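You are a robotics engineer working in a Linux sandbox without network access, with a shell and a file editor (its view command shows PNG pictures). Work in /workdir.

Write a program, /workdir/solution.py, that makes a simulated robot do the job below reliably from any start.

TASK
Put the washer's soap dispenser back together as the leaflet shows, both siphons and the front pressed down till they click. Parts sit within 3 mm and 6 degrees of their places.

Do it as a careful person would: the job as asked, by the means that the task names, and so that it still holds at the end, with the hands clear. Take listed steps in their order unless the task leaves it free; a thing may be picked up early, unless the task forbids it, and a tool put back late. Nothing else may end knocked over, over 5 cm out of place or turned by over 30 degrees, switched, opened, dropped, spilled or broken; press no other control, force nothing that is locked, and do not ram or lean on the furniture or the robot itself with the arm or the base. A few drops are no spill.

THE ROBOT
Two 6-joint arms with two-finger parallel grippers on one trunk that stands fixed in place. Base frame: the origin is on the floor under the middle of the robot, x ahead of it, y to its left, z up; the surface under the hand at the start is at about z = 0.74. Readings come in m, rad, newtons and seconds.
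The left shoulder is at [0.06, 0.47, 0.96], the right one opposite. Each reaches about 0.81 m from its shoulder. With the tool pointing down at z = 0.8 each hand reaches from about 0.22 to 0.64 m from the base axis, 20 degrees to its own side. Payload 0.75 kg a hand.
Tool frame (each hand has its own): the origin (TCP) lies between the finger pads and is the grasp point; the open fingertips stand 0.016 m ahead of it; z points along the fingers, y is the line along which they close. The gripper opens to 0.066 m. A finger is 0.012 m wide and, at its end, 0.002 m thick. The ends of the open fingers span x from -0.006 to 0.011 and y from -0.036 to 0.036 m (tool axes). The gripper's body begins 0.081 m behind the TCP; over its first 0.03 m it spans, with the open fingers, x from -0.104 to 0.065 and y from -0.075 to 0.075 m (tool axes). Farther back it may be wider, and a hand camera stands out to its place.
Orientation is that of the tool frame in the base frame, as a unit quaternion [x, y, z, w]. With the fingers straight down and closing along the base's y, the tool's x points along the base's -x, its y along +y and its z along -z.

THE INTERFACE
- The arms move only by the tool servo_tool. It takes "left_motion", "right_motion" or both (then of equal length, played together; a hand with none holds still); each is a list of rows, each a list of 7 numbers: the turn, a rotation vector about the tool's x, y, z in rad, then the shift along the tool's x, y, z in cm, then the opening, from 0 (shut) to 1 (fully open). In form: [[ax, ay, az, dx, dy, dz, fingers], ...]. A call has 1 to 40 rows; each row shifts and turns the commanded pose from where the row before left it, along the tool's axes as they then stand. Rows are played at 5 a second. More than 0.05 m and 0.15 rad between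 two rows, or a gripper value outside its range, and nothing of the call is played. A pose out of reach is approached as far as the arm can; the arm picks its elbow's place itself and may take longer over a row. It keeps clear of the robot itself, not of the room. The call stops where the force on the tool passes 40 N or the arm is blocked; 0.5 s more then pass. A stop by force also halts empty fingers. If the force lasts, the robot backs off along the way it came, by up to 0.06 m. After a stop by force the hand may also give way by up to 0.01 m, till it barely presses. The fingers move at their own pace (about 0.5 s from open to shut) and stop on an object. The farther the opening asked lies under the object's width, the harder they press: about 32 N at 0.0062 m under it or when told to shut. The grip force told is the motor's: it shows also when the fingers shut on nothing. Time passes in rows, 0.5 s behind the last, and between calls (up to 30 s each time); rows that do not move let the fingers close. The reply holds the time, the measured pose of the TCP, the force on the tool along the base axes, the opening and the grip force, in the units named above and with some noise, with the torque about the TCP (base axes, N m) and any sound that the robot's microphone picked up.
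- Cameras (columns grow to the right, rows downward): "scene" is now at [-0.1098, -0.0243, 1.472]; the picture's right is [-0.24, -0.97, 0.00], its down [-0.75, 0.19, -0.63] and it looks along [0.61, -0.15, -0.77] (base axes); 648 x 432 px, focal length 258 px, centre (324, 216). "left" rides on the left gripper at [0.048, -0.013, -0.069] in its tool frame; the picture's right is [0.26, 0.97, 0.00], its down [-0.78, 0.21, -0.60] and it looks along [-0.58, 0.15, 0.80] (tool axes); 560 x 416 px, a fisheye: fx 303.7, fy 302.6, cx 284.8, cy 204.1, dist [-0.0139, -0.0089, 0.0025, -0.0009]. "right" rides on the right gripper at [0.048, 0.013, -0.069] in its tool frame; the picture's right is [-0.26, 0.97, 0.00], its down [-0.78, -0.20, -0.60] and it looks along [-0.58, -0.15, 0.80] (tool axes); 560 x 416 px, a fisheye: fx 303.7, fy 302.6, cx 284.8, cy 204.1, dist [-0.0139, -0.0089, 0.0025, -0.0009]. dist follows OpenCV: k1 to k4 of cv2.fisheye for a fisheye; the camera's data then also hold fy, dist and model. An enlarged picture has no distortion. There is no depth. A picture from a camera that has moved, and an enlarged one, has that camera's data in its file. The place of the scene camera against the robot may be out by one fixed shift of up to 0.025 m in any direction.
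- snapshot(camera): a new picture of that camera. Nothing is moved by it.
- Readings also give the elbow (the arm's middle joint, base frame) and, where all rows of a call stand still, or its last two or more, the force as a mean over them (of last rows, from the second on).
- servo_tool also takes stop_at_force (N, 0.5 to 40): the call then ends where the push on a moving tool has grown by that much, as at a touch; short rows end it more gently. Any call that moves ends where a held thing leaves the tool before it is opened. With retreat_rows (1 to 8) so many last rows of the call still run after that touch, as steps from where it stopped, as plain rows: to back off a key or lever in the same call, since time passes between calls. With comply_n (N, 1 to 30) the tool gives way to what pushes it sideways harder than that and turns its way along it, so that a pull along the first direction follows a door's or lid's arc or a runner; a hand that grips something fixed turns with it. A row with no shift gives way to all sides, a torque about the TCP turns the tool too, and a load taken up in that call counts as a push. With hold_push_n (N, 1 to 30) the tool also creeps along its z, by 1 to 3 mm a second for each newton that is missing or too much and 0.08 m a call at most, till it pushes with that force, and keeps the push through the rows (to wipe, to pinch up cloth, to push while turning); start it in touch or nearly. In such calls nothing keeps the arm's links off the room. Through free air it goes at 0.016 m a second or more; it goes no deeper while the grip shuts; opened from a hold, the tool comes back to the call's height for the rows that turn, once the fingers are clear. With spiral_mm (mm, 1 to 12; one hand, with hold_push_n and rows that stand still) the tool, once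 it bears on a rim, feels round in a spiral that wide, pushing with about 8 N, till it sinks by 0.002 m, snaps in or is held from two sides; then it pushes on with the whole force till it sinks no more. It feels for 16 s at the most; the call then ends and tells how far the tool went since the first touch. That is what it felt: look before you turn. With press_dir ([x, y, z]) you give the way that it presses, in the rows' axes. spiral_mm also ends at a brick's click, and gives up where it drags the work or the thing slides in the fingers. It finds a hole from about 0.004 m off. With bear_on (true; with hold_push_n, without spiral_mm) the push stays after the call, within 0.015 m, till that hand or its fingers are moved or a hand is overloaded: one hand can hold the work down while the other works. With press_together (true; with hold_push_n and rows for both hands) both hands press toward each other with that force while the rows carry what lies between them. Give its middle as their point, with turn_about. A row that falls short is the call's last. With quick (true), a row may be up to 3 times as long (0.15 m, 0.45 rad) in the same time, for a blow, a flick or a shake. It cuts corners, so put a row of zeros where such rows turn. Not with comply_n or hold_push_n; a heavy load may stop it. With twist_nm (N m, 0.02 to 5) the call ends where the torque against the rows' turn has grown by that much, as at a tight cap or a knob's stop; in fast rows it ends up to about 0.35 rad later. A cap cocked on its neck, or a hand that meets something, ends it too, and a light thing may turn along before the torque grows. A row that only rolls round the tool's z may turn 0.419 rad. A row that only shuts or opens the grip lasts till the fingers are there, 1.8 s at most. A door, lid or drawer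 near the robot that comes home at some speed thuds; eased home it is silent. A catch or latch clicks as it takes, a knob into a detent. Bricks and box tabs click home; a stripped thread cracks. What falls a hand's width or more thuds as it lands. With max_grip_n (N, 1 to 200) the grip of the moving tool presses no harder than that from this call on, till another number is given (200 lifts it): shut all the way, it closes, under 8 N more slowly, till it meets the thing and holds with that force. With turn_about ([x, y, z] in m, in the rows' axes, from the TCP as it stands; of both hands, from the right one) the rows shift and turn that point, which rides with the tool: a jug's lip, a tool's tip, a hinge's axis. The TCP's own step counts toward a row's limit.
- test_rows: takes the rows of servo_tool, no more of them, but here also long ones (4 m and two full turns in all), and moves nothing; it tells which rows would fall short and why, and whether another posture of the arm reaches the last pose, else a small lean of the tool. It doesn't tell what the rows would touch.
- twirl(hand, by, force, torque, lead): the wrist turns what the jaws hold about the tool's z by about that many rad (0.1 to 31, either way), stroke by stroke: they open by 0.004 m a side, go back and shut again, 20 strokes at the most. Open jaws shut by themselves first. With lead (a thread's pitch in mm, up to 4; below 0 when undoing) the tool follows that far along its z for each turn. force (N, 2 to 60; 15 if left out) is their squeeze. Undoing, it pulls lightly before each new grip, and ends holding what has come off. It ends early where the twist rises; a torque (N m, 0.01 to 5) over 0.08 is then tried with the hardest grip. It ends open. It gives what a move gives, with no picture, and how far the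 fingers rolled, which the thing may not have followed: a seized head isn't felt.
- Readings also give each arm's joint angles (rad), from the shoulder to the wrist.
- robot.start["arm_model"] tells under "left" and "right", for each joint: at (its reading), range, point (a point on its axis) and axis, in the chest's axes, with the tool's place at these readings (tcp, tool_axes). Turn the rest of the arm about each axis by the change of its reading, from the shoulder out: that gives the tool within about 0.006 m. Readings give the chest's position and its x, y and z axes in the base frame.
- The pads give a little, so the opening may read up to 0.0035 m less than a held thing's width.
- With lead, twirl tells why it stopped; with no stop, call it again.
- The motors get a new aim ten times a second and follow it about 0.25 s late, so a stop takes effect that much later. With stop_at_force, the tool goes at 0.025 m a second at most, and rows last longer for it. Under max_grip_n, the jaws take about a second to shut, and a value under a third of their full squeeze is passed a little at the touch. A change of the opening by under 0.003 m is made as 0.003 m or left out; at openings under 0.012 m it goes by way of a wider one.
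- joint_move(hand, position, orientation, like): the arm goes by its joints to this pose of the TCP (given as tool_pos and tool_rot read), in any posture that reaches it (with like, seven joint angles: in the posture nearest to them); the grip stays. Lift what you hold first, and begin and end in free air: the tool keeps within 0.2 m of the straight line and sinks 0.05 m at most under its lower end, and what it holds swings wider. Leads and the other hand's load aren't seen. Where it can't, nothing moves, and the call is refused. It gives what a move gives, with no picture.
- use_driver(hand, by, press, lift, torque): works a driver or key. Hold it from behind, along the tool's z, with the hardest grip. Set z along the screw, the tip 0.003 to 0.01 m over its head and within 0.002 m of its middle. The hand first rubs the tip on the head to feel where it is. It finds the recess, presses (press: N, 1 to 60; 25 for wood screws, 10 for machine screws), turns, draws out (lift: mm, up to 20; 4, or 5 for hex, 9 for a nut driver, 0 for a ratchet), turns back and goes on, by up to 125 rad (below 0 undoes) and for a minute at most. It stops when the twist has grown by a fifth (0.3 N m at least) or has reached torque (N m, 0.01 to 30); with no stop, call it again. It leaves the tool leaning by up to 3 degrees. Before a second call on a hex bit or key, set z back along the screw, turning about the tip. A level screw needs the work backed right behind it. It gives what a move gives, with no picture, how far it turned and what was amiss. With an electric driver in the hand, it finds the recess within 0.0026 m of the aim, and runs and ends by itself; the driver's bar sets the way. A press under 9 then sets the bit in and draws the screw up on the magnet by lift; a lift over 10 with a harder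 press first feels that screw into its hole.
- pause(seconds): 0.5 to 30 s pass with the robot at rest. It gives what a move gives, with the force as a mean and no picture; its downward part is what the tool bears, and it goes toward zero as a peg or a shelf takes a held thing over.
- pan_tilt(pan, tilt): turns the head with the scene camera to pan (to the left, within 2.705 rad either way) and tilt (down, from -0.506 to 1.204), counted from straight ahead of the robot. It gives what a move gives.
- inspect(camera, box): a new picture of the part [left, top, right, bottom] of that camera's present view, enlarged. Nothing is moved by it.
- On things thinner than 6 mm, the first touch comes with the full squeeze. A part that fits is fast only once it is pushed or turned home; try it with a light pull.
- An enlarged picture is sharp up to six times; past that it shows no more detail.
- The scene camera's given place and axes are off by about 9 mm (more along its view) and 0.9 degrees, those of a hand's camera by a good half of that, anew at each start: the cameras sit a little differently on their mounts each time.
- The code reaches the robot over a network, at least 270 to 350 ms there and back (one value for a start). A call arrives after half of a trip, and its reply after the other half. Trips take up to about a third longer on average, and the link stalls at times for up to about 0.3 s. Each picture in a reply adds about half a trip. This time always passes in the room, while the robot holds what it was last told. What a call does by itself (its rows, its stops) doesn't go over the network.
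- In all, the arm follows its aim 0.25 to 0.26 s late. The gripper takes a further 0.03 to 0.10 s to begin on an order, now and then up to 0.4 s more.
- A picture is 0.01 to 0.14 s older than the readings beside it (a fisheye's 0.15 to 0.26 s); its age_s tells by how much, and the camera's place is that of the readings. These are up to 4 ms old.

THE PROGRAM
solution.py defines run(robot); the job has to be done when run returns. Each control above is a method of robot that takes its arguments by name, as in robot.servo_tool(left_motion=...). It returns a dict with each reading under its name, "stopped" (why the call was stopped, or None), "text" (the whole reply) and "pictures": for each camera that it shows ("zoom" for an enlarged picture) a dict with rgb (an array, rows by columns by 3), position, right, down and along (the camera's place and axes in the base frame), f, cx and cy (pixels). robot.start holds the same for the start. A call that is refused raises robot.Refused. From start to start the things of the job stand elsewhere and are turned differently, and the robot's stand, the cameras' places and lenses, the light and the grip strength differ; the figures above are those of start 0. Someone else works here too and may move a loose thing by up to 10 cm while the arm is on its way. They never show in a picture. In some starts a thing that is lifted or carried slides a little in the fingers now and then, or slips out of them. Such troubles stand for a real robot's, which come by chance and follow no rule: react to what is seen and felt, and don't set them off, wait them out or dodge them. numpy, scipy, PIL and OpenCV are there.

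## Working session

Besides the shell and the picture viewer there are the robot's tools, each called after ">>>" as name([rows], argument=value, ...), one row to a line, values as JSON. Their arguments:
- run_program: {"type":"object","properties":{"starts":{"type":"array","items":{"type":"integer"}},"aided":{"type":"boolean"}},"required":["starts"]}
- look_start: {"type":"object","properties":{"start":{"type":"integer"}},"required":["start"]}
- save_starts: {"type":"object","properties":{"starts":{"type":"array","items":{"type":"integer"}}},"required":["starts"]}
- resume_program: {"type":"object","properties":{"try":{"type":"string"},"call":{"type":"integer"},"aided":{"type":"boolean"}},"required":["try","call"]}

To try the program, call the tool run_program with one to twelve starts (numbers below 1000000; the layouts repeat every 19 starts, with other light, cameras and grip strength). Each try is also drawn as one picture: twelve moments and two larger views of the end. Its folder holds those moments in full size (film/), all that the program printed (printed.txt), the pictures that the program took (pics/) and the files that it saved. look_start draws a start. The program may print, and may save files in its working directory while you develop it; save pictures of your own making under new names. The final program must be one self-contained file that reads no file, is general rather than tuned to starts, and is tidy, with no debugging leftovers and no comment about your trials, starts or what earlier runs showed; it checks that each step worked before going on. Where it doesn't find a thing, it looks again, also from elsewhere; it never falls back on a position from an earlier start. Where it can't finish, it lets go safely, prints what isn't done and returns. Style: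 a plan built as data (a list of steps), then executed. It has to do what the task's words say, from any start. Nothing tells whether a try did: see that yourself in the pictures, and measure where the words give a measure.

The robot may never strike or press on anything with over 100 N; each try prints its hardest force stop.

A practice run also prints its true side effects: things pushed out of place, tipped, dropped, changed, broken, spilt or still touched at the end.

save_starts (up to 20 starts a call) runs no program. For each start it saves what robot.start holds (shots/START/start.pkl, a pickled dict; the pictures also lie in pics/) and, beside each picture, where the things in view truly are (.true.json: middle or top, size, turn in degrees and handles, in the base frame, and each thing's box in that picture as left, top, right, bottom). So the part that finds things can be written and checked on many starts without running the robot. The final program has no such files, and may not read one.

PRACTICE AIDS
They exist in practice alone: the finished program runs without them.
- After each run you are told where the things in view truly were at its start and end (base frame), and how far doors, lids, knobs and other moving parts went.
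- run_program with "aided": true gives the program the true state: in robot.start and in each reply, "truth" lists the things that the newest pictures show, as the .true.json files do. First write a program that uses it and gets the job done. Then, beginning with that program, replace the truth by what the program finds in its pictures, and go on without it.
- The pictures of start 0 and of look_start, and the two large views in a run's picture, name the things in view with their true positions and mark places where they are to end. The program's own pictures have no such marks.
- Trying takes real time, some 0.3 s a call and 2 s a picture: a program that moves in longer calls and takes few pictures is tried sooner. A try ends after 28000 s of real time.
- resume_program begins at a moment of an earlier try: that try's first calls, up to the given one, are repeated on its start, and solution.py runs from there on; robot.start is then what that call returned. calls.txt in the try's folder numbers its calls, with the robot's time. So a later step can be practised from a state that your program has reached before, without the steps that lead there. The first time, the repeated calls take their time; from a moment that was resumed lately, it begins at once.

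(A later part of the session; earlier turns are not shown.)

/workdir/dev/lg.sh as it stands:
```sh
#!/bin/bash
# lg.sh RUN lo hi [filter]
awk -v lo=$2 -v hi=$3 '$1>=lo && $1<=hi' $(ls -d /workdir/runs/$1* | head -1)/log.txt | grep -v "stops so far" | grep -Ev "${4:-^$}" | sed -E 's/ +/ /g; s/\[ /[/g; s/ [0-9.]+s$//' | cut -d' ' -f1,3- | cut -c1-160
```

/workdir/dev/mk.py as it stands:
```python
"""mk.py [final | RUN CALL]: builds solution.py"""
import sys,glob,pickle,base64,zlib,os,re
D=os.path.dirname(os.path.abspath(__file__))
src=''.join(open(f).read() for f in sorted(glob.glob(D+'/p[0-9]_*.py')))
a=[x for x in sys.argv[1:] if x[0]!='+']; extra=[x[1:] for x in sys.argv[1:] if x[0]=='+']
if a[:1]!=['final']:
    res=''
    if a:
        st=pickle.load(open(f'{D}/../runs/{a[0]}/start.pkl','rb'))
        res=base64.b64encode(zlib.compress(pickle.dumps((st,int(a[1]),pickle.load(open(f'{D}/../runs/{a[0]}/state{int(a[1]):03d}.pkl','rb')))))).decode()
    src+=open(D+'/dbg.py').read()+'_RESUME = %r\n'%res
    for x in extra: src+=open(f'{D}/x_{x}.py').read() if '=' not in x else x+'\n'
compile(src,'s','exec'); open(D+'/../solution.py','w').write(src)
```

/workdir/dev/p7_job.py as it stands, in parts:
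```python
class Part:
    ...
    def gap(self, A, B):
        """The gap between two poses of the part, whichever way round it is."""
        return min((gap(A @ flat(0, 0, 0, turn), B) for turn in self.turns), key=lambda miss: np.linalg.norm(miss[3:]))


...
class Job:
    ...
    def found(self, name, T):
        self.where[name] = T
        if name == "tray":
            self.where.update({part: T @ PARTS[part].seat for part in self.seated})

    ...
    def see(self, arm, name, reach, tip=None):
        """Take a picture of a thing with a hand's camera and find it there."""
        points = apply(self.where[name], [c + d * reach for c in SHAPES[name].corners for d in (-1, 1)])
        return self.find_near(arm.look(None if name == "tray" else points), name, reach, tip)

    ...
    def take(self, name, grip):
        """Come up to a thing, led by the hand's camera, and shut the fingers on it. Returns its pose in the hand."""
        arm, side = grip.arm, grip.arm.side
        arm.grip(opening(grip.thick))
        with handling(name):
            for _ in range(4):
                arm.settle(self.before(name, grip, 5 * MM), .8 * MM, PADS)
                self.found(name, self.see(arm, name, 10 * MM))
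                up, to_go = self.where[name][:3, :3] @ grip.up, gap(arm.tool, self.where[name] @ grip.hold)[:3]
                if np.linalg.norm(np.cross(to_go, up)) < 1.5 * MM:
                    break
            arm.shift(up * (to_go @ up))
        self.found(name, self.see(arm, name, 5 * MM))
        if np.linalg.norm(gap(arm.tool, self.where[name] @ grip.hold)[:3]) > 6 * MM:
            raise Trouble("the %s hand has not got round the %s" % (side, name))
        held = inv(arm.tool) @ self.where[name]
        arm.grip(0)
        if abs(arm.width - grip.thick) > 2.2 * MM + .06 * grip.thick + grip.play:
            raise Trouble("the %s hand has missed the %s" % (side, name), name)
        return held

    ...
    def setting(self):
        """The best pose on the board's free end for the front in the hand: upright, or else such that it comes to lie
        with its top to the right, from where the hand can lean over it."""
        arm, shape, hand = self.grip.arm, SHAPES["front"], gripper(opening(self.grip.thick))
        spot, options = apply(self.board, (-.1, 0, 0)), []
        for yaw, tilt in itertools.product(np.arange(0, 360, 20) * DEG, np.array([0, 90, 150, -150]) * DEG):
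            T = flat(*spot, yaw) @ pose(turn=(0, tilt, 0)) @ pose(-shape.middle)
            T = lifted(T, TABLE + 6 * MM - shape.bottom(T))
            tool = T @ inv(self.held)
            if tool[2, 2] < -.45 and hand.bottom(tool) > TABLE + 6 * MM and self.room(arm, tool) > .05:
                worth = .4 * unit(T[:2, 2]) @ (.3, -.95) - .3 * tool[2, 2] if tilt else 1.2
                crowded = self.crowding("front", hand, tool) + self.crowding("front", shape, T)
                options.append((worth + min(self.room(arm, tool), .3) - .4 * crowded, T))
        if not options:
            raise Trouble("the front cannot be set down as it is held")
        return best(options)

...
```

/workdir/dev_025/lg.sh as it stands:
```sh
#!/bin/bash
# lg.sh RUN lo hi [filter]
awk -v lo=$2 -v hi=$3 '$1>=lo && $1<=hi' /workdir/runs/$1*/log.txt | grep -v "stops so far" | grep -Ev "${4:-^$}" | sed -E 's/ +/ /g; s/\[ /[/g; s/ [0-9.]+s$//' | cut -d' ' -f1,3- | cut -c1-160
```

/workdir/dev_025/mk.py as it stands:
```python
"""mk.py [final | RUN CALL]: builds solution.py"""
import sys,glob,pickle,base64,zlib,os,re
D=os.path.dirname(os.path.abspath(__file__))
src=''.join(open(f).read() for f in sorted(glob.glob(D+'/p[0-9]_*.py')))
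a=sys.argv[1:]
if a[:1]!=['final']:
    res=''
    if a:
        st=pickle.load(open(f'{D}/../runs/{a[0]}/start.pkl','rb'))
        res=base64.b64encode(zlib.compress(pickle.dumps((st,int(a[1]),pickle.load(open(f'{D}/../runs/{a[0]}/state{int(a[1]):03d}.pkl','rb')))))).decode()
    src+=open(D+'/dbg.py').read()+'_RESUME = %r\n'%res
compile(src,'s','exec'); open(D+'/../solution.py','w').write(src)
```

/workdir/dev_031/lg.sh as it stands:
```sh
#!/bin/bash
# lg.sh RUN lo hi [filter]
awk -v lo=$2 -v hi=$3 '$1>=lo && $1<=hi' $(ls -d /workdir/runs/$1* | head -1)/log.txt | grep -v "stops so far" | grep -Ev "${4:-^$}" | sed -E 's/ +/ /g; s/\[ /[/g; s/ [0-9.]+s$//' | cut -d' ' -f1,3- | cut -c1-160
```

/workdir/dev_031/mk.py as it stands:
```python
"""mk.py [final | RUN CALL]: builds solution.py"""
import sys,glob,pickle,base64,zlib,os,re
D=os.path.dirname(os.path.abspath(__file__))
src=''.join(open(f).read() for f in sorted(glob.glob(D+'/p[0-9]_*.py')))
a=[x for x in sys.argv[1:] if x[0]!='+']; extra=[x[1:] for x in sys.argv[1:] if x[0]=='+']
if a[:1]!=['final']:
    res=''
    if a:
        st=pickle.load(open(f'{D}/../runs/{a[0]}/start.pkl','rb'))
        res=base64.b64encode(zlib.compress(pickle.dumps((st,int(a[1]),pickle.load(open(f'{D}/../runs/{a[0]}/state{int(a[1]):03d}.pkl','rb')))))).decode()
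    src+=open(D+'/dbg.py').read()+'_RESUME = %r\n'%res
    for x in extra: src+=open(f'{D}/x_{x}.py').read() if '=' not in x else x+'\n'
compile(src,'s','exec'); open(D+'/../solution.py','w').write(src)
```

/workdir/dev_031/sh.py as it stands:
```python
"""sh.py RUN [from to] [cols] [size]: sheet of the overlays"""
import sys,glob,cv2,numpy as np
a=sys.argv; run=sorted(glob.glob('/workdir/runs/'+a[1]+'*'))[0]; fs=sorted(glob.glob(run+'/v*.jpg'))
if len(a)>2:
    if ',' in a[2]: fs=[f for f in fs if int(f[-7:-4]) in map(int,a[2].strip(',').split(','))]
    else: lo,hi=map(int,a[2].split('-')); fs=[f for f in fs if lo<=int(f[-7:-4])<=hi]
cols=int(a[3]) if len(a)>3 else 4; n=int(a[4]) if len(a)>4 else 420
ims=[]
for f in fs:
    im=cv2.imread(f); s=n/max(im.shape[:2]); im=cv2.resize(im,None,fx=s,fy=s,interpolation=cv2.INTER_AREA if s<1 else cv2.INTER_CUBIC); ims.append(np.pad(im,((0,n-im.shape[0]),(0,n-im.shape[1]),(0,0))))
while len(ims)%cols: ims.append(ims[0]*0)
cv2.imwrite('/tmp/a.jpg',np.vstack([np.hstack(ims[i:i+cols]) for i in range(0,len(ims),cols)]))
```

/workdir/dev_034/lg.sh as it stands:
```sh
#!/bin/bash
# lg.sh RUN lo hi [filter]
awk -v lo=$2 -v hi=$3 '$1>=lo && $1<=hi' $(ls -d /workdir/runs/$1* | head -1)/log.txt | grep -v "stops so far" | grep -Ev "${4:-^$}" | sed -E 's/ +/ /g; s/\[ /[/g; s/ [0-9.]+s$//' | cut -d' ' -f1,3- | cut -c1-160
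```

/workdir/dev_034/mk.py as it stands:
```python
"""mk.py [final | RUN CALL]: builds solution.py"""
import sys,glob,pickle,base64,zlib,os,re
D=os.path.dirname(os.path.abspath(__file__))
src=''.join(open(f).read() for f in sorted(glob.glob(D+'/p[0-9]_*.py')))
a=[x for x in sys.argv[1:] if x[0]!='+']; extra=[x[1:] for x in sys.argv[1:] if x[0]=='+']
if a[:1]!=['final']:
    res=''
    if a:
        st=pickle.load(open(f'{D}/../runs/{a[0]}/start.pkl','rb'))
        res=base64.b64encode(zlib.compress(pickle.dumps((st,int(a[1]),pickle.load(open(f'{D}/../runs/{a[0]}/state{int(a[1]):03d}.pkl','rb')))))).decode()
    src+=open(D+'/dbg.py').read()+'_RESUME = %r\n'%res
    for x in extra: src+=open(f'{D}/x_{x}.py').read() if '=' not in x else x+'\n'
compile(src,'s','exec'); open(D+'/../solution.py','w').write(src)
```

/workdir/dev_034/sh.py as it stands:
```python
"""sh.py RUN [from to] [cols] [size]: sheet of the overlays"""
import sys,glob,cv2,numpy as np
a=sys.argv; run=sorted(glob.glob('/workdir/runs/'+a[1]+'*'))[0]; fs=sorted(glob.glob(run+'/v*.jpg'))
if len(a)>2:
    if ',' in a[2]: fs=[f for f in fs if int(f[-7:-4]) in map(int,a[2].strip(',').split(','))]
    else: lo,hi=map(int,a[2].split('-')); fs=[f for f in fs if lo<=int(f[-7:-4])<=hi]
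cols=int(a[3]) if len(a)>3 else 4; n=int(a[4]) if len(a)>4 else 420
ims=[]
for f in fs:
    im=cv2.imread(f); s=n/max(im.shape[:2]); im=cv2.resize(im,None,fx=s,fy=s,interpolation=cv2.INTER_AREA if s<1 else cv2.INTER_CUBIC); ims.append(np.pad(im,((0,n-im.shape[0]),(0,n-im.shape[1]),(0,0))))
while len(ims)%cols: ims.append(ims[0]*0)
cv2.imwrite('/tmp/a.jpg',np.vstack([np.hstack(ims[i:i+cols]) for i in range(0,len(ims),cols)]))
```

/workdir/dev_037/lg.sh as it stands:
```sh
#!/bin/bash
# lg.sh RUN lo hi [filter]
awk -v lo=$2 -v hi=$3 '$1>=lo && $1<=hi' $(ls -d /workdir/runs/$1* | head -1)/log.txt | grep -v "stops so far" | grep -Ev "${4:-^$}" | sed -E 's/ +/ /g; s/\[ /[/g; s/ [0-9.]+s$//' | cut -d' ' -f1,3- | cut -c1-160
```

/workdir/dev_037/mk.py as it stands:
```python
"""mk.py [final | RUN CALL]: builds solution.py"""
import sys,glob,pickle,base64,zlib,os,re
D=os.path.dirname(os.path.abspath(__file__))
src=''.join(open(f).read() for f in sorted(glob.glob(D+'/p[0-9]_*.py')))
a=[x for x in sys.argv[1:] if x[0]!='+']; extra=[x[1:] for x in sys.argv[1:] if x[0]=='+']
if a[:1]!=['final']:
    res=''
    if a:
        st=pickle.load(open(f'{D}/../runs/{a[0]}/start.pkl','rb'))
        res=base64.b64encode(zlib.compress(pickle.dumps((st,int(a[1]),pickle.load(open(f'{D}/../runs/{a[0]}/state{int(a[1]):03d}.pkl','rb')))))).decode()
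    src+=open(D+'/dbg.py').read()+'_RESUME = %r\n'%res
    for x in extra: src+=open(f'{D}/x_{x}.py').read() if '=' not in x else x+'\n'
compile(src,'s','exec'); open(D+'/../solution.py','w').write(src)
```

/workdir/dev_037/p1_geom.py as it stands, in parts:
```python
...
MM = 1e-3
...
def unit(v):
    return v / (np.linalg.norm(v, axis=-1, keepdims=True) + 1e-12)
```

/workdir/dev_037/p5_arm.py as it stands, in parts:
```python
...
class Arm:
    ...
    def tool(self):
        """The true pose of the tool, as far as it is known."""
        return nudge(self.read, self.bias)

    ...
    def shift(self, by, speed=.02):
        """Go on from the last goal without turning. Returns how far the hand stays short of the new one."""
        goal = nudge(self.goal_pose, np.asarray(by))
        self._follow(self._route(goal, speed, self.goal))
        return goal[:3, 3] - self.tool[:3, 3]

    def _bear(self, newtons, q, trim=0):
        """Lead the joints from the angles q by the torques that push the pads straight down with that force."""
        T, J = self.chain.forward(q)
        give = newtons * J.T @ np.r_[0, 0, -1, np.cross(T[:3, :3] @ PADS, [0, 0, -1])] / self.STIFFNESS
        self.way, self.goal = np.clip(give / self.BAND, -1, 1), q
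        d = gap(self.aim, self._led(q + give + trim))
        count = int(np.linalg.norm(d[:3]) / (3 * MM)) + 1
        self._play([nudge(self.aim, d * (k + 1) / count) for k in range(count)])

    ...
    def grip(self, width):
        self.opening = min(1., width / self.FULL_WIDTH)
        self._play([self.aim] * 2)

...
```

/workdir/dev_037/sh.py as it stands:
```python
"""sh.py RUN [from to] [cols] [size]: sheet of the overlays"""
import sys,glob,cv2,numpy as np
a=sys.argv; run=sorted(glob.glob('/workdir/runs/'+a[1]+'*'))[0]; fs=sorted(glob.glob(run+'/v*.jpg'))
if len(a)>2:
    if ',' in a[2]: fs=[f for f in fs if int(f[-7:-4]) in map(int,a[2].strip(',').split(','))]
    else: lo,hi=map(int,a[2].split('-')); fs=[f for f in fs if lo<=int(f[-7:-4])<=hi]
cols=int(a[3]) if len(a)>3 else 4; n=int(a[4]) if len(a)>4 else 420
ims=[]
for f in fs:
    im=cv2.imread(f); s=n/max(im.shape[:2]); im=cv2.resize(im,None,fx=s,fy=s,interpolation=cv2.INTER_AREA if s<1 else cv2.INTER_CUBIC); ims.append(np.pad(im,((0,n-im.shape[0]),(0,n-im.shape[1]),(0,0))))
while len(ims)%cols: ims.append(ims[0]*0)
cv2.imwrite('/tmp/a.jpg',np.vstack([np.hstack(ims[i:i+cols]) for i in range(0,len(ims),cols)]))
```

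View /workdir/runs/042_start39/film.png

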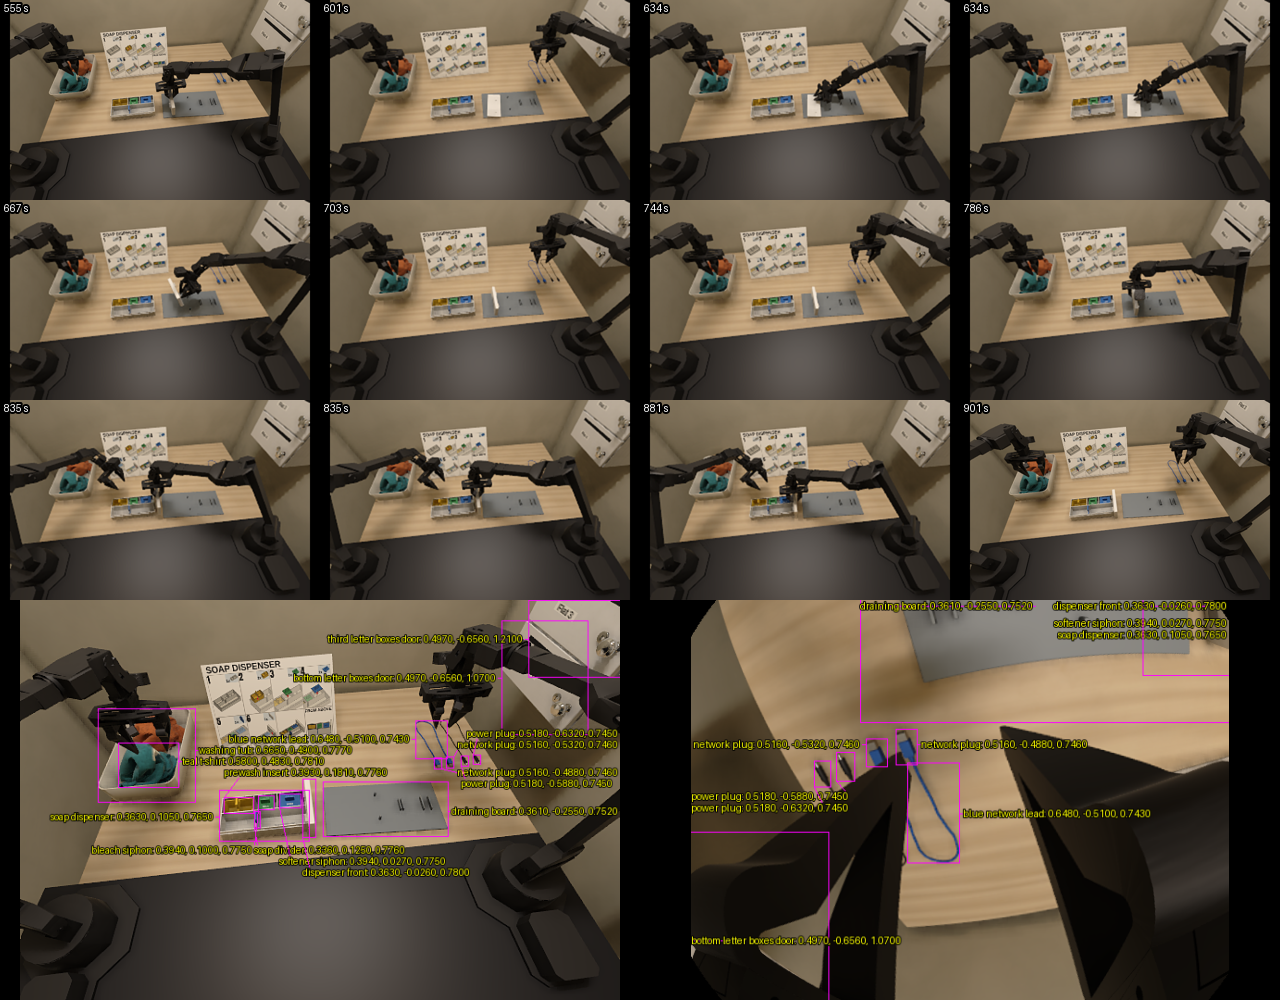

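```bash
cd /workdir/dev; python3 mk.py 035_start32 235
```

```text
(no output)
```

>>> resume_program(try="runs/035_start32", call=235)

```text
start 32: the program ran to its end; ended at 1043 s after 143 calls; force stops 0; side effects: none; picture: runs/043_start32/film.png
truly, at the start (base frame, m): soap dispenser middle [0.441, 0.12, 0.765], turned -104.0 degrees; soap divider middle [0.421, -0.276, 0.778], turned -92.0 degrees; prewash insert middle [0.368, -0.113, 0.778], turned 161.0 degrees; bleach siphon middle [0.379, -0.202, 0.774], turned -92.0 degrees; softener siphon middle [0.467, -0.205, 0.774], turned -92.0 degrees; dispenser front middle [0.418, -0.351, 0.786], turned -92.0 degrees; draining board middle [0.422, -0.218, 0.752], turned -92.0 degrees
truly, at the end (base frame, m): soap dispenser middle [0.369, 0.148, 0.765], turned -91.0 degrees; soap divider middle [0.342, 0.169, 0.776], turned 89.0 degrees; prewash insert middle [0.402, 0.223, 0.776], turned 89.0 degrees; bleach siphon middle [0.4, 0.143, 0.775], turned 89.0 degrees; softener siphon middle [0.399, 0.07, 0.775], turned -91.0 degrees; dispenser front middle [0.44, -0.022, 0.759], turned 103.0 degrees; bottom letter boxes door middle [0.547, -0.606, 1.07], turned to 0.0 degrees (shut 0.0, open 105.0); network plug middle [0.566, -0.438, 0.746], turned 90.0 degrees; third letter boxes door middle [0.547, -0.606, 1.21], turned to 0.0 degrees (shut 0.0, open 105.0); network plug middle [0.566, -0.482, 0.746], turned 90.0 degrees; power plug middle [0.568, -0.538, 0.745], turned 90.0 degrees; draining board middle [0.443, -0.158, 0.752], turned -91.0 degrees; power plug middle [0.568, -0.582, 0.745], turned 90.0 degrees; teal t-shirt middle [0.63, 0.533, 0.781], its own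 corners (two of the hem, then the upper outer ends) [[0.694, 0.533, 0.746], [0.633, 0.53, 0.746], [0.595, 0.627, 0.746], [0.68, 0.452, 0.746]], the middle of its top edge [0.555, 0.562, 0.751], 18% lying open; blue network lead middle [0.698, -0.46, 0.743]; black power lead middle [0.698, -0.56, 0.742]
truly, parts that move: bottom letter boxes door turns from 0 (shut) to 105 (open) degrees: 0 at the start, 0 to 0 on the way, 0 at the end; third letter boxes door turns from 0 (shut) to 105 (open) degrees: 0 at the start, 0 to 0 on the way, 0 at the end
Trouble: the right hand has not got round the front
Trouble: the right hand has not got round the front
Trouble: the right hand has not got round the front
Trouble: the front is not where it was
Trouble: the right hand has not got round the front
Trouble: the right hand has not got round the front
Not done: put_in front; clear_away
```

```bash
cd /workdir; dev/lg.sh 043 200 600 "find|settle|grip|shift|_bear|move" | head -80
```

```text
235 == recover
243 second_look 3.39 t102 3.31 t100 3.25 t96 3.03 t101 2.88 t89 2.61 t108 2.36 t85 2.20 t128
243 == put_in front
243 choose right tab False thick 30.0 hold [9.3 3.5 9.4] tool (402.0 -276.2 774.2) yaw -0.4 tilt 37.6
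246 choose right tab False thick 30.0 hold [9.3 3.5 9.4] tool (402.9 -276.9 774.9) yaw -0.4 tilt 38.7
257 setting (423.5 -96.0 817.8) yaw 100.0 tilt 150.0 tool (418.2 -108.8 815.9) yaw -170.2 tilt 10.4
260 watch_front (434.6 -111.1 920.9) yaw 88.5 tilt 172.1 w 17.3
260 setting (423.5 -96.0 817.8) yaw 100.0 tilt 150.0 tool (417.3 -103.0 815.0) yaw -168.7 tilt 28.8
262 watch_front (435.8 -100.7 919.6) yaw 110.3 tilt 149.1 w 17.3
280 second_look 2.83 t92 2.83 t91 2.83 t91 2.83 t91 2.82 t91 2.82 t90 2.01 t51 1.97 t52
280 choose right tab False thick 30.0 hold [16. 21.5 67.6] tool (409.7 -122.3 771.1) yaw 11.9 tilt 51.6
283 choose right tab False thick 30.0 hold [14.7 21.5 66.1] tool (410.5 -118.6 771.7) yaw 11.1 tilt 50.0
292 !! TROUBLE the right hand has not got round the front
292 == recover
294 == put_in front
294 choose right tab False thick 30.0 hold [12. -3.5 62.9] tool (433.8 -108.5 769.1) yaw 10.8 tilt 40.4
297 choose right tab False thick 30.0 hold [12. -28.5 62.9] tool (459.3 -99.1 767.1) yaw 8.9 tilt 41.1
307 !! TROUBLE the right hand has not got round the front
307 == recover
309 == put_in front
309 choose right tab False thick 30.0 hold [13.5 -3.5 64.2] tool (438.0 -90.1 768.6) yaw 9.5 tilt 41.3
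312 choose right tab False thick 30.0 hold [13.5 -3.5 64.2] tool (439.1 -88.8 768.2) yaw 9.5 tilt 41.0
325 !! TROUBLE the right hand has not got round the front
325 == recover
327 == put_in front
327 choose right tab False thick 30.0 hold [13.5 -28.5 64.2] tool (463.3 -73.4 769.2) yaw 9.3 tilt 41.8
330 choose right tab False thick 30.0 hold [12. -28.5 62.9] tool (467.2 -71.0 766.8) yaw 9.4 tilt 41.2
341 !! TROUBLE the front is not where it was
341 == recover
348 second_look 3.39 t90 3.39 t90 3.38 t90 3.02 t90 3.02 t90 2.60 t90 2.19 t58 2.15 t53
348 == put_in front
348 choose right tab False thick 30.0 hold [14.7 -3.5 66.1] tool (446.8 -62.9 770.6) yaw 10.0 tilt 50.0
351 choose right tab False thick 30.0 hold [14.7 -3.5 66.1] tool (450.1 -59.5 768.9) yaw 10.1 tilt 51.5
362 !! TROUBLE the right hand has not got round the front
362 == recover
364 == put_in front
364 choose right tab False thick 30.0 hold [14.7 -28.5 66.1] tool (470.9 -53.9 770.6) yaw 9.7 tilt 51.8
367 choose right tab False thick 30.0 hold [14.7 -28.5 66.1] tool (475.9 -46.3 769.3) yaw 11.1 tilt 51.3
376 !! TROUBLE the right hand has not got round the front
```

```bash
cd /workdir; dev/lg.sh 043 243 310 "^$" | grep -v "scan" | head -90; python3 dev/sh.py 043 254-308 5 380
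```

```text
243 move (420.0 -380.0 1020.0) yaw 0.0 tilt 0.0 bend 1.65 miss [-0.3 -2.2 -0.3] mm [0.1 -0.1 -0.2] deg
243 find tray q0.73 m1.8 (362.6 145.2 734.9) yaw -91.1 tilt 0.1 d [-2.1 3.5 -6.5] mm [0. -0.1 1.4] deg
243 second_look 3.39 t102 3.31 t100 3.25 t96 3.03 t101 2.88 t89 2.61 t108 2.36 t85 2.20 t128
243 == put_in front
243 choose right tab False thick 30.0 hold [9.3 3.5 9.4] tool (402.0 -276.2 774.2) yaw -0.4 tilt 37.6
244 grip 48.0 -> 48.0
245 move (400.9 -332.8 860.7) yaw -0.4 tilt 37.6 bend 2.14 miss [-3.8 4. -0.5] mm [0.3 0. 0.3] deg
246 find front q0.93 m9.2 (399.4 -287.9 767.5) yaw -92.5 tilt 101.3 d [0.9 -0.5 0.4] mm [1.1 -0.7 -0.3] deg
246 choose right tab False thick 30.0 hold [9.3 3.5 9.4] tool (402.9 -276.9 774.9) yaw -0.4 tilt 38.7
247 grip 48.0 -> 48.0
248 move (401.2 -334.2 860.6) yaw -0.4 tilt 38.7 bend 2.14 miss [-0.8 4.4 0.9] mm [0.4 -0.3 0.2] deg
249 find front q0.93 m8.9 (399.8 -287.7 767.0) yaw -92.9 tilt 101.3 d [0.5 0.1 -0.5] mm [0.1 -0.2 -0.1] deg
250 grip 48.0 -> 48.0
252 settle x2 bend 2.14 miss [0.6 -0.4 -0.2] mm [-0.1 -0.1 -0. ] deg
253 find front q0.93 m7.7 (399.5 -287.1 765.7) yaw -92.9 tilt 100.8 d [-0.3 0.6 -1.3] mm [0.5 -0. 0. ] deg
254 shift [0.9 26.9 -16. ] short [-1.4 2.1 -1. ] F [-5.5 -3.3 5.9]
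255 find front q0.91 m7.6 (397.7 -286.8 766.9) yaw -93.5 tilt 101.1 d [-1.7 0.3 1.2] mm [-0.3 -0.4 -0.2] deg
256 grip 0.0 -> 30.0
257 move (408.4 -275.1 880.5) yaw -0.4 tilt 39.5 bend 2.09 miss [-1.4 -1.3 -4. ] mm [-0.4 0.1 0.3] deg
257 setting (423.5 -96.0 817.8) yaw 100.0 tilt 150.0 tool (418.2 -108.8 815.9) yaw -170.2 tilt 10.4
259 move (418.2 -108.8 917.9) yaw -170.2 tilt 10.4 bend 1.31 miss [9.5 -6.1 -2.9] mm [-1.2 -0.8 -1. ] deg
260 find front q0.72 m7.8 (436.5 -107.9 913.9) yaw 88.5 tilt 172.1 d [1.7 4.6 -7. ] mm [-5.7 -0.9 -1.5] deg
260 find front q0.71 m7.8 (436.3 -107.8 914.2) yaw 88.5 tilt 172.1 d [2.1 0.9 -6.2] mm [9.1 1.3 -1.4] deg
260 find front q0.19 m1.7 (433.7 -102.6 920.6) yaw 77.0 tilt 162.0 d [0.1 2.6 1.5] mm [-1.9 3.5 -2.2] deg
260 find front q0.24 m1.4 (428.2 -101.8 918.0) yaw 95.2 tilt 145.5 d [-5. 0.4 1.3] mm [-3.3 1.1 -0.7] deg
260 find front q0.26 m1.4 (442.4 -99.3 918.2) yaw 110.8 tilt 138.8 d [9.5 0.5 4.5] mm [5.8 -2.6 1. ] deg
260 find front q0.25 m1.2 (467.4 -97.7 907.8) yaw 102.7 tilt 117.8 d [34.8 0.7 -2.4] mm [-0.9 -0.1 2.8] deg
260 find front q0.47 m2.5 (462.7 -120.1 905.6) yaw 99.0 tilt 100.8 d [30.1 -22.3 -0.7] mm [-2.7 -1.2 -1.8] deg
260 watch_front (434.6 -111.1 920.9) yaw 88.5 tilt 172.1 w 17.3
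260 setting (423.5 -96.0 817.8) yaw 100.0 tilt 150.0 tool (417.3 -103.0 815.0) yaw -168.7 tilt 28.8
261 move (417.3 -103.0 917.0) yaw -168.7 tilt 28.8 bend 0.59 miss [12.8 -4.5 -0.4] mm [-0.9 -1.1 -1.1] deg
262 find front q0.62 m5.1 (438.7 -101.3 915.1) yaw 111.7 tilt 149.2 d [2. 1.3 -5.9] mm [-9. -3.8 0.7] deg
262 find front q0.63 m5.5 (441.5 -102.0 911.4) yaw 110.3 tilt 149.1 d [5.1 -1.4 -8. ] mm [0.7 -1.9 0.9] deg
262 find front q0.62 m5.5 (442.1 -102.1 910.5) yaw 110.5 tilt 149.1 d [6. -3.2 -7. ] mm [10.5 -0.3 1.3] deg
262 watch_front (435.8 -100.7 919.6) yaw 110.3 tilt 149.1 w 17.3
265 settle x3 bend 0.75 miss [-0.2 0.1 -0.5] mm [-0. 0.3 0.1] deg
266 shift [0. 0. -5.] short [0.3 -0.3 -0.1] F [1.4 0.8 1.7]
267 shift [0. 0. -5.] short [0.2 -0.3 -0. ] F [2.6 1.7 1.3]
268 shift [0. 0. -5.] short [0.2 -0.6 -2.6] F [1.3 2.6 4.2]
269 shift [0. 0. -5.] short [0.4 -1.4 -6.2] F [-0.3 -0.6 6.8]
270 shift [0. 0. 6.2] short [0.4 -1.4 -2.5] F [-3.2 -5.9 -3.9]
271 grip 32.3 -> 32.4
272 shift [-1.7 17. 30.6] short [-2. -1.4 -0. ] F [-4.6 -6.2 0.8]
273 move (417.7 -84.5 862.1) yaw -169.2 tilt 29.2 bend 0.40 miss [1.6 2.1 -0.1] mm [-0.1 0. -0. ] deg
275 move (420.0 -380.0 1020.0) yaw 0.0 tilt 0.0 bend 1.70 miss [-10.5 0.4 -7.1] mm [0.8 0.3 -0.6] deg
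276 find tray q0.86 m16.7 (371.1 142.9 741.2) yaw -92.4 tilt 0.1 d [6.3 1.2 -0.2] mm [0.1 -0.1 0. ] deg
277 grip 66.0 -> 66.0
278 move (457.7 -89.3 954.0) yaw 0.0 tilt 0.0 bend 0.76 miss [-0.9 -1.2 -2.3] mm [-0.1 0.1 -0.8] deg
280 move (420.0 -380.0 1020.0) yaw 0.0 tilt 0.0 bend 1.71 miss [-10.3 -0.1 -7. ] mm [0.6 -0. -0.4] deg
280 find tray q0.73 m5.7 (364.8 140.0 738.4) yaw -91.0 tilt 1.0 d [0.1 -1.7 -3. ] mm [0.5 -1.1 1.5] deg
280 second_look 2.83 t92 2.83 t91 2.83 t91 2.83 t91 2.82 t91 2.82 t90 2.01 t51 1.97 t52
280 choose right tab False thick 30.0 hold [16. 21.5 67.6] tool (409.7 -122.3 771.1) yaw 11.9 tilt 51.6
281 grip 48.0 -> 48.0
282 move (422.0 -185.2 858.0) yaw 11.9 tilt 51.6 bend 1.89 miss [-11.9 -2.7 -2.2] mm [-1.1 1.1 -1.5] deg
283 find front q0.85 m8.8 (420.6 -49.7 757.8) yaw 102.3 tilt 90.0 d [3.2 1.6 0.4] mm [-1.3 -1.4 -1.4] deg
283 choose right tab False thick 30.0 hold [14.7 21.5 66.1] tool (410.5 -118.6 771.7) yaw 11.1 tilt 50.0
284 grip 48.0 -> 48.0
285 move (421.0 -183.1 858.4) yaw 11.1 tilt 50.0 bend 1.91 miss [-10.5 -2.4 -8.9] mm [-1.3 1.4 -1.2] deg
286 find front q0.82 m8.2 (420.2 -49.7 757.5) yaw 102.5 tilt 90.0 d [-0.4 -0.1 -0.4] mm [0.1 -0.6 -0.4] deg
287 grip 48.0 -> 48.0
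289 settle x2 bend 1.83 miss [-0.1 -0.1 -0.3] mm [-0.2 0.2 0.2] deg
290 find front q0.76 m6.1 (419.1 -49.7 757.7) yaw 102.3 tilt 90.2 d [-1.2 0.1 0.2] mm [0.1 0.6 0.4] deg
291 shift [-4.9 30.2 -11. ] short [-6.1 1.9 -5.8] F [-6.6 -7.2 11.1]
292 find front q0.67 m6.4 (419.9 -47.0 757.3) yaw 102.4 tilt 90.3 d [0.9 2.6 -0.4] mm [0.1 -0.2 -0.1] deg
292 !! TROUBLE the right hand has not got round the front
292 == recover
293 move (415.3 -120.7 858.3) yaw 10.6 tilt 50.6 bend 1.79 miss [-0.4 -0.5 -1. ] mm [-0.3 0.1 0.2] deg
294 move (420.0 -380.0 1020.0) yaw 0.0 tilt 0.0 bend 1.66 miss [-2.2 -4.8 -1.1] mm [0.1 0.3 -0.8] deg
294 == put_in front
294 choose right tab False thick 30.0 hold [12. -3.5 62.9] tool (433.8 -108.5 769.1) yaw 10.8 tilt 40.4
295 grip 48.0 -> 48.0
296 move (443.8 -173.6 860.3) yaw 10.8 tilt 40.4 bend 1.72 miss [1.3 -3.3 -2.8] mm [-0.2 0.2 -0.4] deg
297 find front q0.86 m8.0 (422.2 -40.8 755.7) yaw 99.8 tilt 91.1 d [2.3 6.2 -1.6] mm [0.6 1.1 -1.5] deg
297 choose right tab False thick 30.0 hold [12. -28.5 62.9] tool (459.3 -99.1 767.1) yaw 8.9 tilt 41.1
298 grip 48.0 -> 48.0
299 move (468.3 -164.8 860.1) yaw 8.9 tilt 41.1 bend 1.61 miss [0.1 -2.7 -3.1] mm [-0.2 0. 0.1] deg
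300 find front q0.84 m7.9 (421.3 -41.5 755.1) yaw 99.9 tilt 91.1 d [-0.9 -0.7 -0.6] mm [-0. -0. 0.1] deg
301 grip 48.0 -> 48.0
304 settle x3 bend 1.57 miss [-0.3 0.4 -0. ] mm [-0.1 -0.1 0.1] deg
305 find front q0.77 m5.9 (421.3 -41.7 755.9) yaw 99.9 tilt 91.2 d [-0. -0.2 0.8] mm [0.2 -0.4 -0.4] deg
306 shift [-4. 31.2 -13.9] short [-9.2 3. -9.1] F [-7.1 -8. 12.3]
307 find front q0.79 m6.3 (424.9 -26.9 756.4) yaw 100.6 tilt 91.3 d [3.6 14.7 0.5] mm [0.1 0.1 0.8] deg
307 !! TROUBLE the right hand has not got round the front
307 == recover
308 move (468.1 -103.5 860.1) yaw 8.4 tilt 41.7 bend 1.49 miss [-0.9 -0.3 -1. ] mm [-0.2 -0.2 0.2] deg
309 move (420.0 -380.0 1020.0) yaw 0.0 tilt 0.0 bend 1.66 miss [-2.2 -1.2 -1. ] mm [0.4 0.1 -0.2] deg
309 == put_in front
309 choose right tab False thick 30.0 hold [13.5 -3.5 64.2] tool (438.0 -90.1 768.6) yaw 9.5 tilt 41.3
310 grip 48.0 -> 48.0
```

View /tmp/a.jpg

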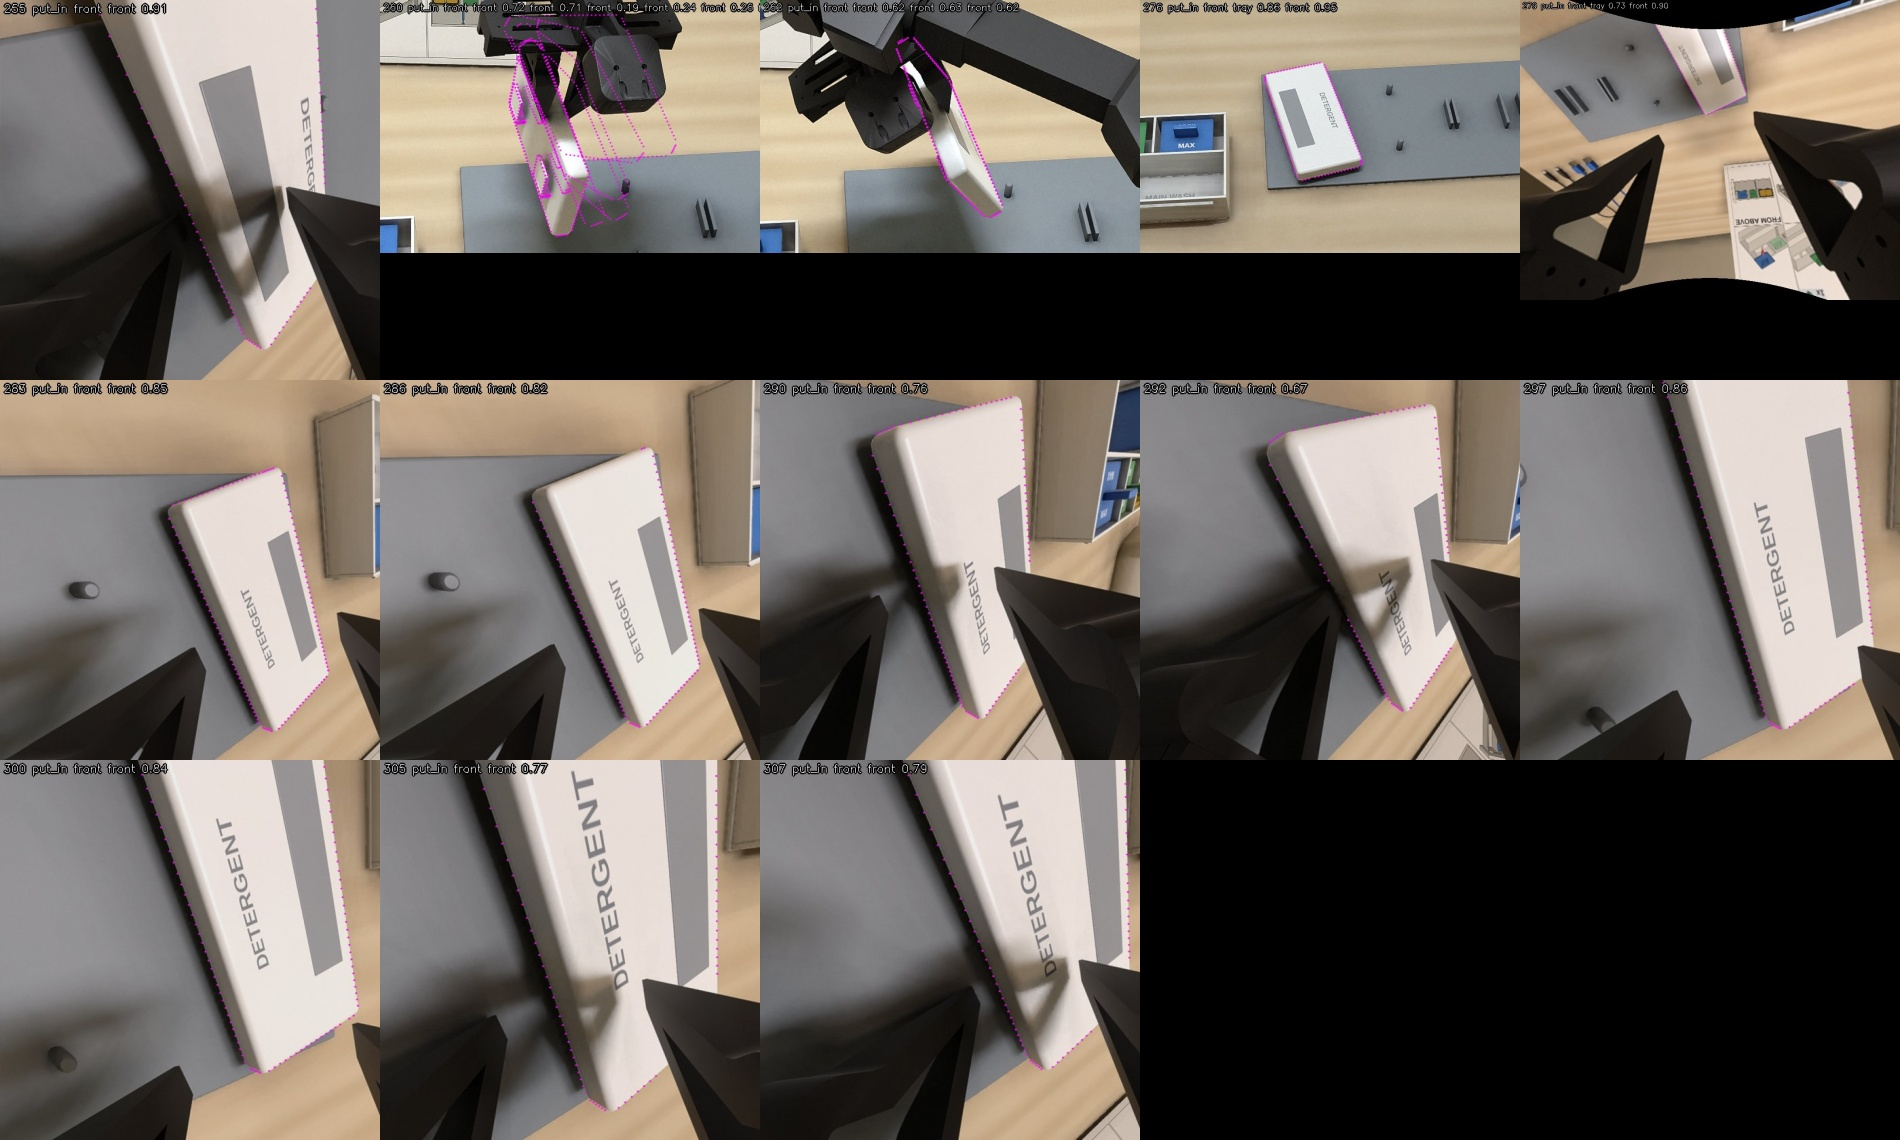

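```bash
cd /workdir/dev; python3 - <<'E'
s=open('p7_job.py').read()
s=s.replace('''            arm.shift(up * (to_go @ up))
        self.found(name, self.see(arm, name, 5 * MM))
        if np.linalg.norm(gap(arm.tool, self.where[name] @ grip.hold)[:3]) > 6 * MM:
''','''            (arm.skim if grip.play else arm.shift)(up * (to_go @ up))
        self.found(name, self.see(arm, name, 5 * MM + grip.play))
        if np.linalg.norm(gap(arm.tool, self.where[name] @ grip.hold)[:3]) > 6 * MM + grip.play:
''')
s=s.replace('''                worth = .4 * unit(T[:2, 2]) @ (.3, -.95) - .3 * tool[2, 2] if tilt else 1.2
''','''                worth = .3 * unit(T[:2, 2]) @ (.3, -.95) - .2 * tool[2, 2] + .6 * (tilt > 0) if tilt else 1.6
''')
s=s.replace('''upright, or else such that it comes to lie
        with its top to the right, from where the hand can lean over it."""''','''upright, or else such that it comes to lie
        with its hooks up and its top to the right, from where the hand can lean over it."""''')
open('p7_job.py','w').write(s)
s=open('p5_arm.py').read()
s=s.replace('''    def _bear(self''','''    def skim(self, by):
        """Go on in short steps, giving way upward to what the fingers come down on."""
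        steps = int(np.linalg.norm(by) / (7 * MM)) + 1
        for _ in range(steps):
            short = self.shift(by / steps)[2]
            if short < -2 * MM:
                self.shift([0, 0, -short])

    def _bear(self''')
open('p5_arm.py','w').write(s)
E
cat t43.py; python3 t43.py -90 | cut -c1-200; python3 mk.py 043_start32 292
```

```text
from lib import *
import sys,time
def P(T): return "(%.0f %.0f %.0f) x %s z %s"%(*(T[:3,3]*1e3),T[:3,0],T[:3,2])
run='040_start39'
start=pickle.load(open(f'/workdir/runs/{run}/start.pkl','rb')); st=pickle.load(open(f'/workdir/runs/{run}/state224.pkl','rb'))[2]
class R: pass
r=R(); r.start=start
job=object.__new__(Job); job.left,job.right=Arm(r,'left'),Arm(r,'right')
for k,v in st.items():
    if k in('left','right'): vars(getattr(job,k)).update(v)
    elif k not in('head','grip'): setattr(job,k,v)
job.racks=[(RACKS[n], flat(x, y, .006, 0)) for n, x, y in (("bleach siphon", -.015, -.044), ("softener siphon", -.015, .044), ("divider", .058, 0), ("front", .132, 0))]
S=SHAPES['front']
def lie(x,y,yaw,tilt):
    T=flat(x,y,0,yaw*DEG)@pose(turn=(0,tilt*DEG,0))@pose(-S.middle); return lifted(T,.746-S.bottom(T))
def chain(T,depth=0):
    job.where['front']=T; job.load=None; g=job.choose('front')
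    if g is None: return 'NONE'
    if g.by_tab: return 'tab'
    tool=T@g.hold; s='%s lean%.0f cr%d'%('edge%+d'%np.sign(g.hold[2,3]-.04) if g.play else 'hook',np.arccos(-tool[2,2])/DEG,job.crowding('front',gripper(opening(g.thick)),tool))
    job.load,job.grip,job.held='front',g,inv(g.hold)
    try: U=job.setting()
    except Trouble: return s+' NOSET'
    tool=U@g.hold; s+=' -> t%.0f lean%.0f cr%d'%(tilt_of(U)/DEG,np.arccos(-tool[2,2])/DEG,job.crowding('front',gripper(opening(g.thick)),tool))
    if tilt_of(U)<.1 or depth>1: return s
    m=apply(U,S.middle); side=np.sign(-U[2,0]); top=unit(U[:2,2])*side
    return s+' | '+chain(lie(m[0],m[1],np.arctan2(top[1],top[0])/DEG,90*side),depth+1)
tilt=float(sys.argv[1])
for x,y in ((.36,-.12),(.36,-.17),(.4,-.33),(.36,-.45)):
    for yaw in (-90,-50,-130,90,0,180)[:6 if y==-.17 else 3]:
        t=time.time(); print(x,y,yaw,chain(lie(x,y,yaw,tilt)),'%.0fs'%(time.time()-t))
if tilt<0: print('leaning',chain(lie(job.where['tray'][0,3],job.where['tray'][1,3]-.125,-90,-42)))
0.36 -0.12 -90 edge-1 lean50 cr0 -> t150 lean10 cr0 | edge+1 lean50 cr0 -> t0 lean40 cr0 2s
0.36 -0.12 -50 edge-1 lean50 cr0 -> t150 lean10 cr0 | edge+1 lean50 cr0 -> t0 lean40 cr0 2s
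0.36 -0.12 -130 NONE 1s
0.36 -0.17 -90 edge-1 lean50 cr0 -> t150 lean10 cr0 | edge+1 lean50 cr0 -> t0 lean40 cr0 2s
0.36 -0.17 -50 edge-1 lean50 cr0 -> t150 lean10 cr0 | edge+1 lean50 cr0 -> t0 lean40 cr0 2s
0.36 -0.17 -130 NONE 1s
0.36 -0.17 90 edge+1 lean50 cr0 -> t0 lean40 cr0 1s
0.36 -0.17 0 edge+1 lean50 cr0 -> t0 lean40 cr0 1s
0.36 -0.17 180 edge+1 lean40 cr0 -> t0 lean50 cr0 1s
0.4 -0.33 -90 edge+1 lean40 cr0 -> t0 lean50 cr0 1s
0.4 -0.33 -50 edge+1 lean50 cr0 -> t0 lean40 cr0 1s
0.4 -0.33 -130 edge+1 lean40 cr0 -> t0 lean50 cr0 1s
0.36 -0.45 -90 edge+1 lean40 cr0 -> t0 lean50 cr0 1s
0.36 -0.45 -50 edge+1 lean50 cr0 -> t0 lean40 cr0 1s
0.36 -0.45 -130 edge+1 lean50 cr0 -> t0 lean40 cr0 1s
leaning edge+1 lean2 cr0 -> t0 lean40 cr0
```

>>> resume_program(try="runs/043_start32", call=292)

```text
start 32: the program ran to its end; ended at 1254 s after 165 calls; force stops 0; side effects: none; picture: runs/044_start32/film.png
truly, at the start (base frame, m): soap dispenser middle [0.441, 0.12, 0.765], turned -104.0 degrees; soap divider middle [0.421, -0.276, 0.778], turned -92.0 degrees; prewash insert middle [0.368, -0.113, 0.778], turned 161.0 degrees; bleach siphon middle [0.379, -0.202, 0.774], turned -92.0 degrees; softener siphon middle [0.467, -0.205, 0.774], turned -92.0 degrees; dispenser front middle [0.418, -0.351, 0.786], turned -92.0 degrees; draining board middle [0.422, -0.218, 0.752], turned -92.0 degrees
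truly, at the end (base frame, m): soap dispenser middle [0.369, 0.14, 0.765], turned -91.0 degrees; soap divider middle [0.342, 0.161, 0.776], turned 89.0 degrees; prewash insert middle [0.402, 0.216, 0.776], turned 89.0 degrees; bleach siphon middle [0.4, 0.135, 0.775], turned 89.0 degrees; softener siphon middle [0.399, 0.062, 0.775], turned -91.0 degrees; dispenser front middle [0.367, 0.009, 0.78], turned -91.0 degrees; bottom letter boxes door middle [0.547, -0.606, 1.07], turned to 0.0 degrees (shut 0.0, open 105.0); network plug middle [0.566, -0.438, 0.746], turned 90.0 degrees; third letter boxes door middle [0.547, -0.606, 1.21], turned to 0.0 degrees (shut 0.0, open 105.0); draining board middle [0.427, -0.205, 0.752], turned -92.0 degrees; network plug middle [0.566, -0.482, 0.746], turned 90.0 degrees; power plug middle [0.568, -0.538, 0.745], turned 90.0 degrees; power plug middle [0.568, -0.582, 0.745], turned 90.0 degrees; teal t-shirt middle [0.63, 0.533, 0.781], its own corners (two of the hem, then the upper outer ends) [[0.694, 0.533, 0.746], [0.633, 0.53, 0.746], [0.595, 0.627, 0.746], [0.68, 0.452, 0.746]], the middle of its top edge [0.555, 0.562, 0.751], 18% lying open; blue network lead middle [0.698, -0.46, 0.743]; second letter boxes door middle [0.547, -0.606, 1.35], turned to 0.0 degrees (shut 0.0, open 105.0)
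truly, parts that move: bottom letter boxes door turns from 0 (shut) to 105 (open) degrees: 0 at the start, 0 to 0 on the way, 0 at the end; third letter boxes door turns from 0 (shut) to 105 (open) degrees: 0 at the start, 0 to 0 on the way, 0 at the end; second letter boxes door turns from 0 (shut) to 105 (open) degrees: 0 at the start, 0 to 0 on the way, 0 at the end
Trouble: the front is not seen in the hand
Trouble: the right hand was stopped: stopped in row 13 (right hand): the held thing left the tool; the commanded pose is now the measured one
The dispenser is put together.
```

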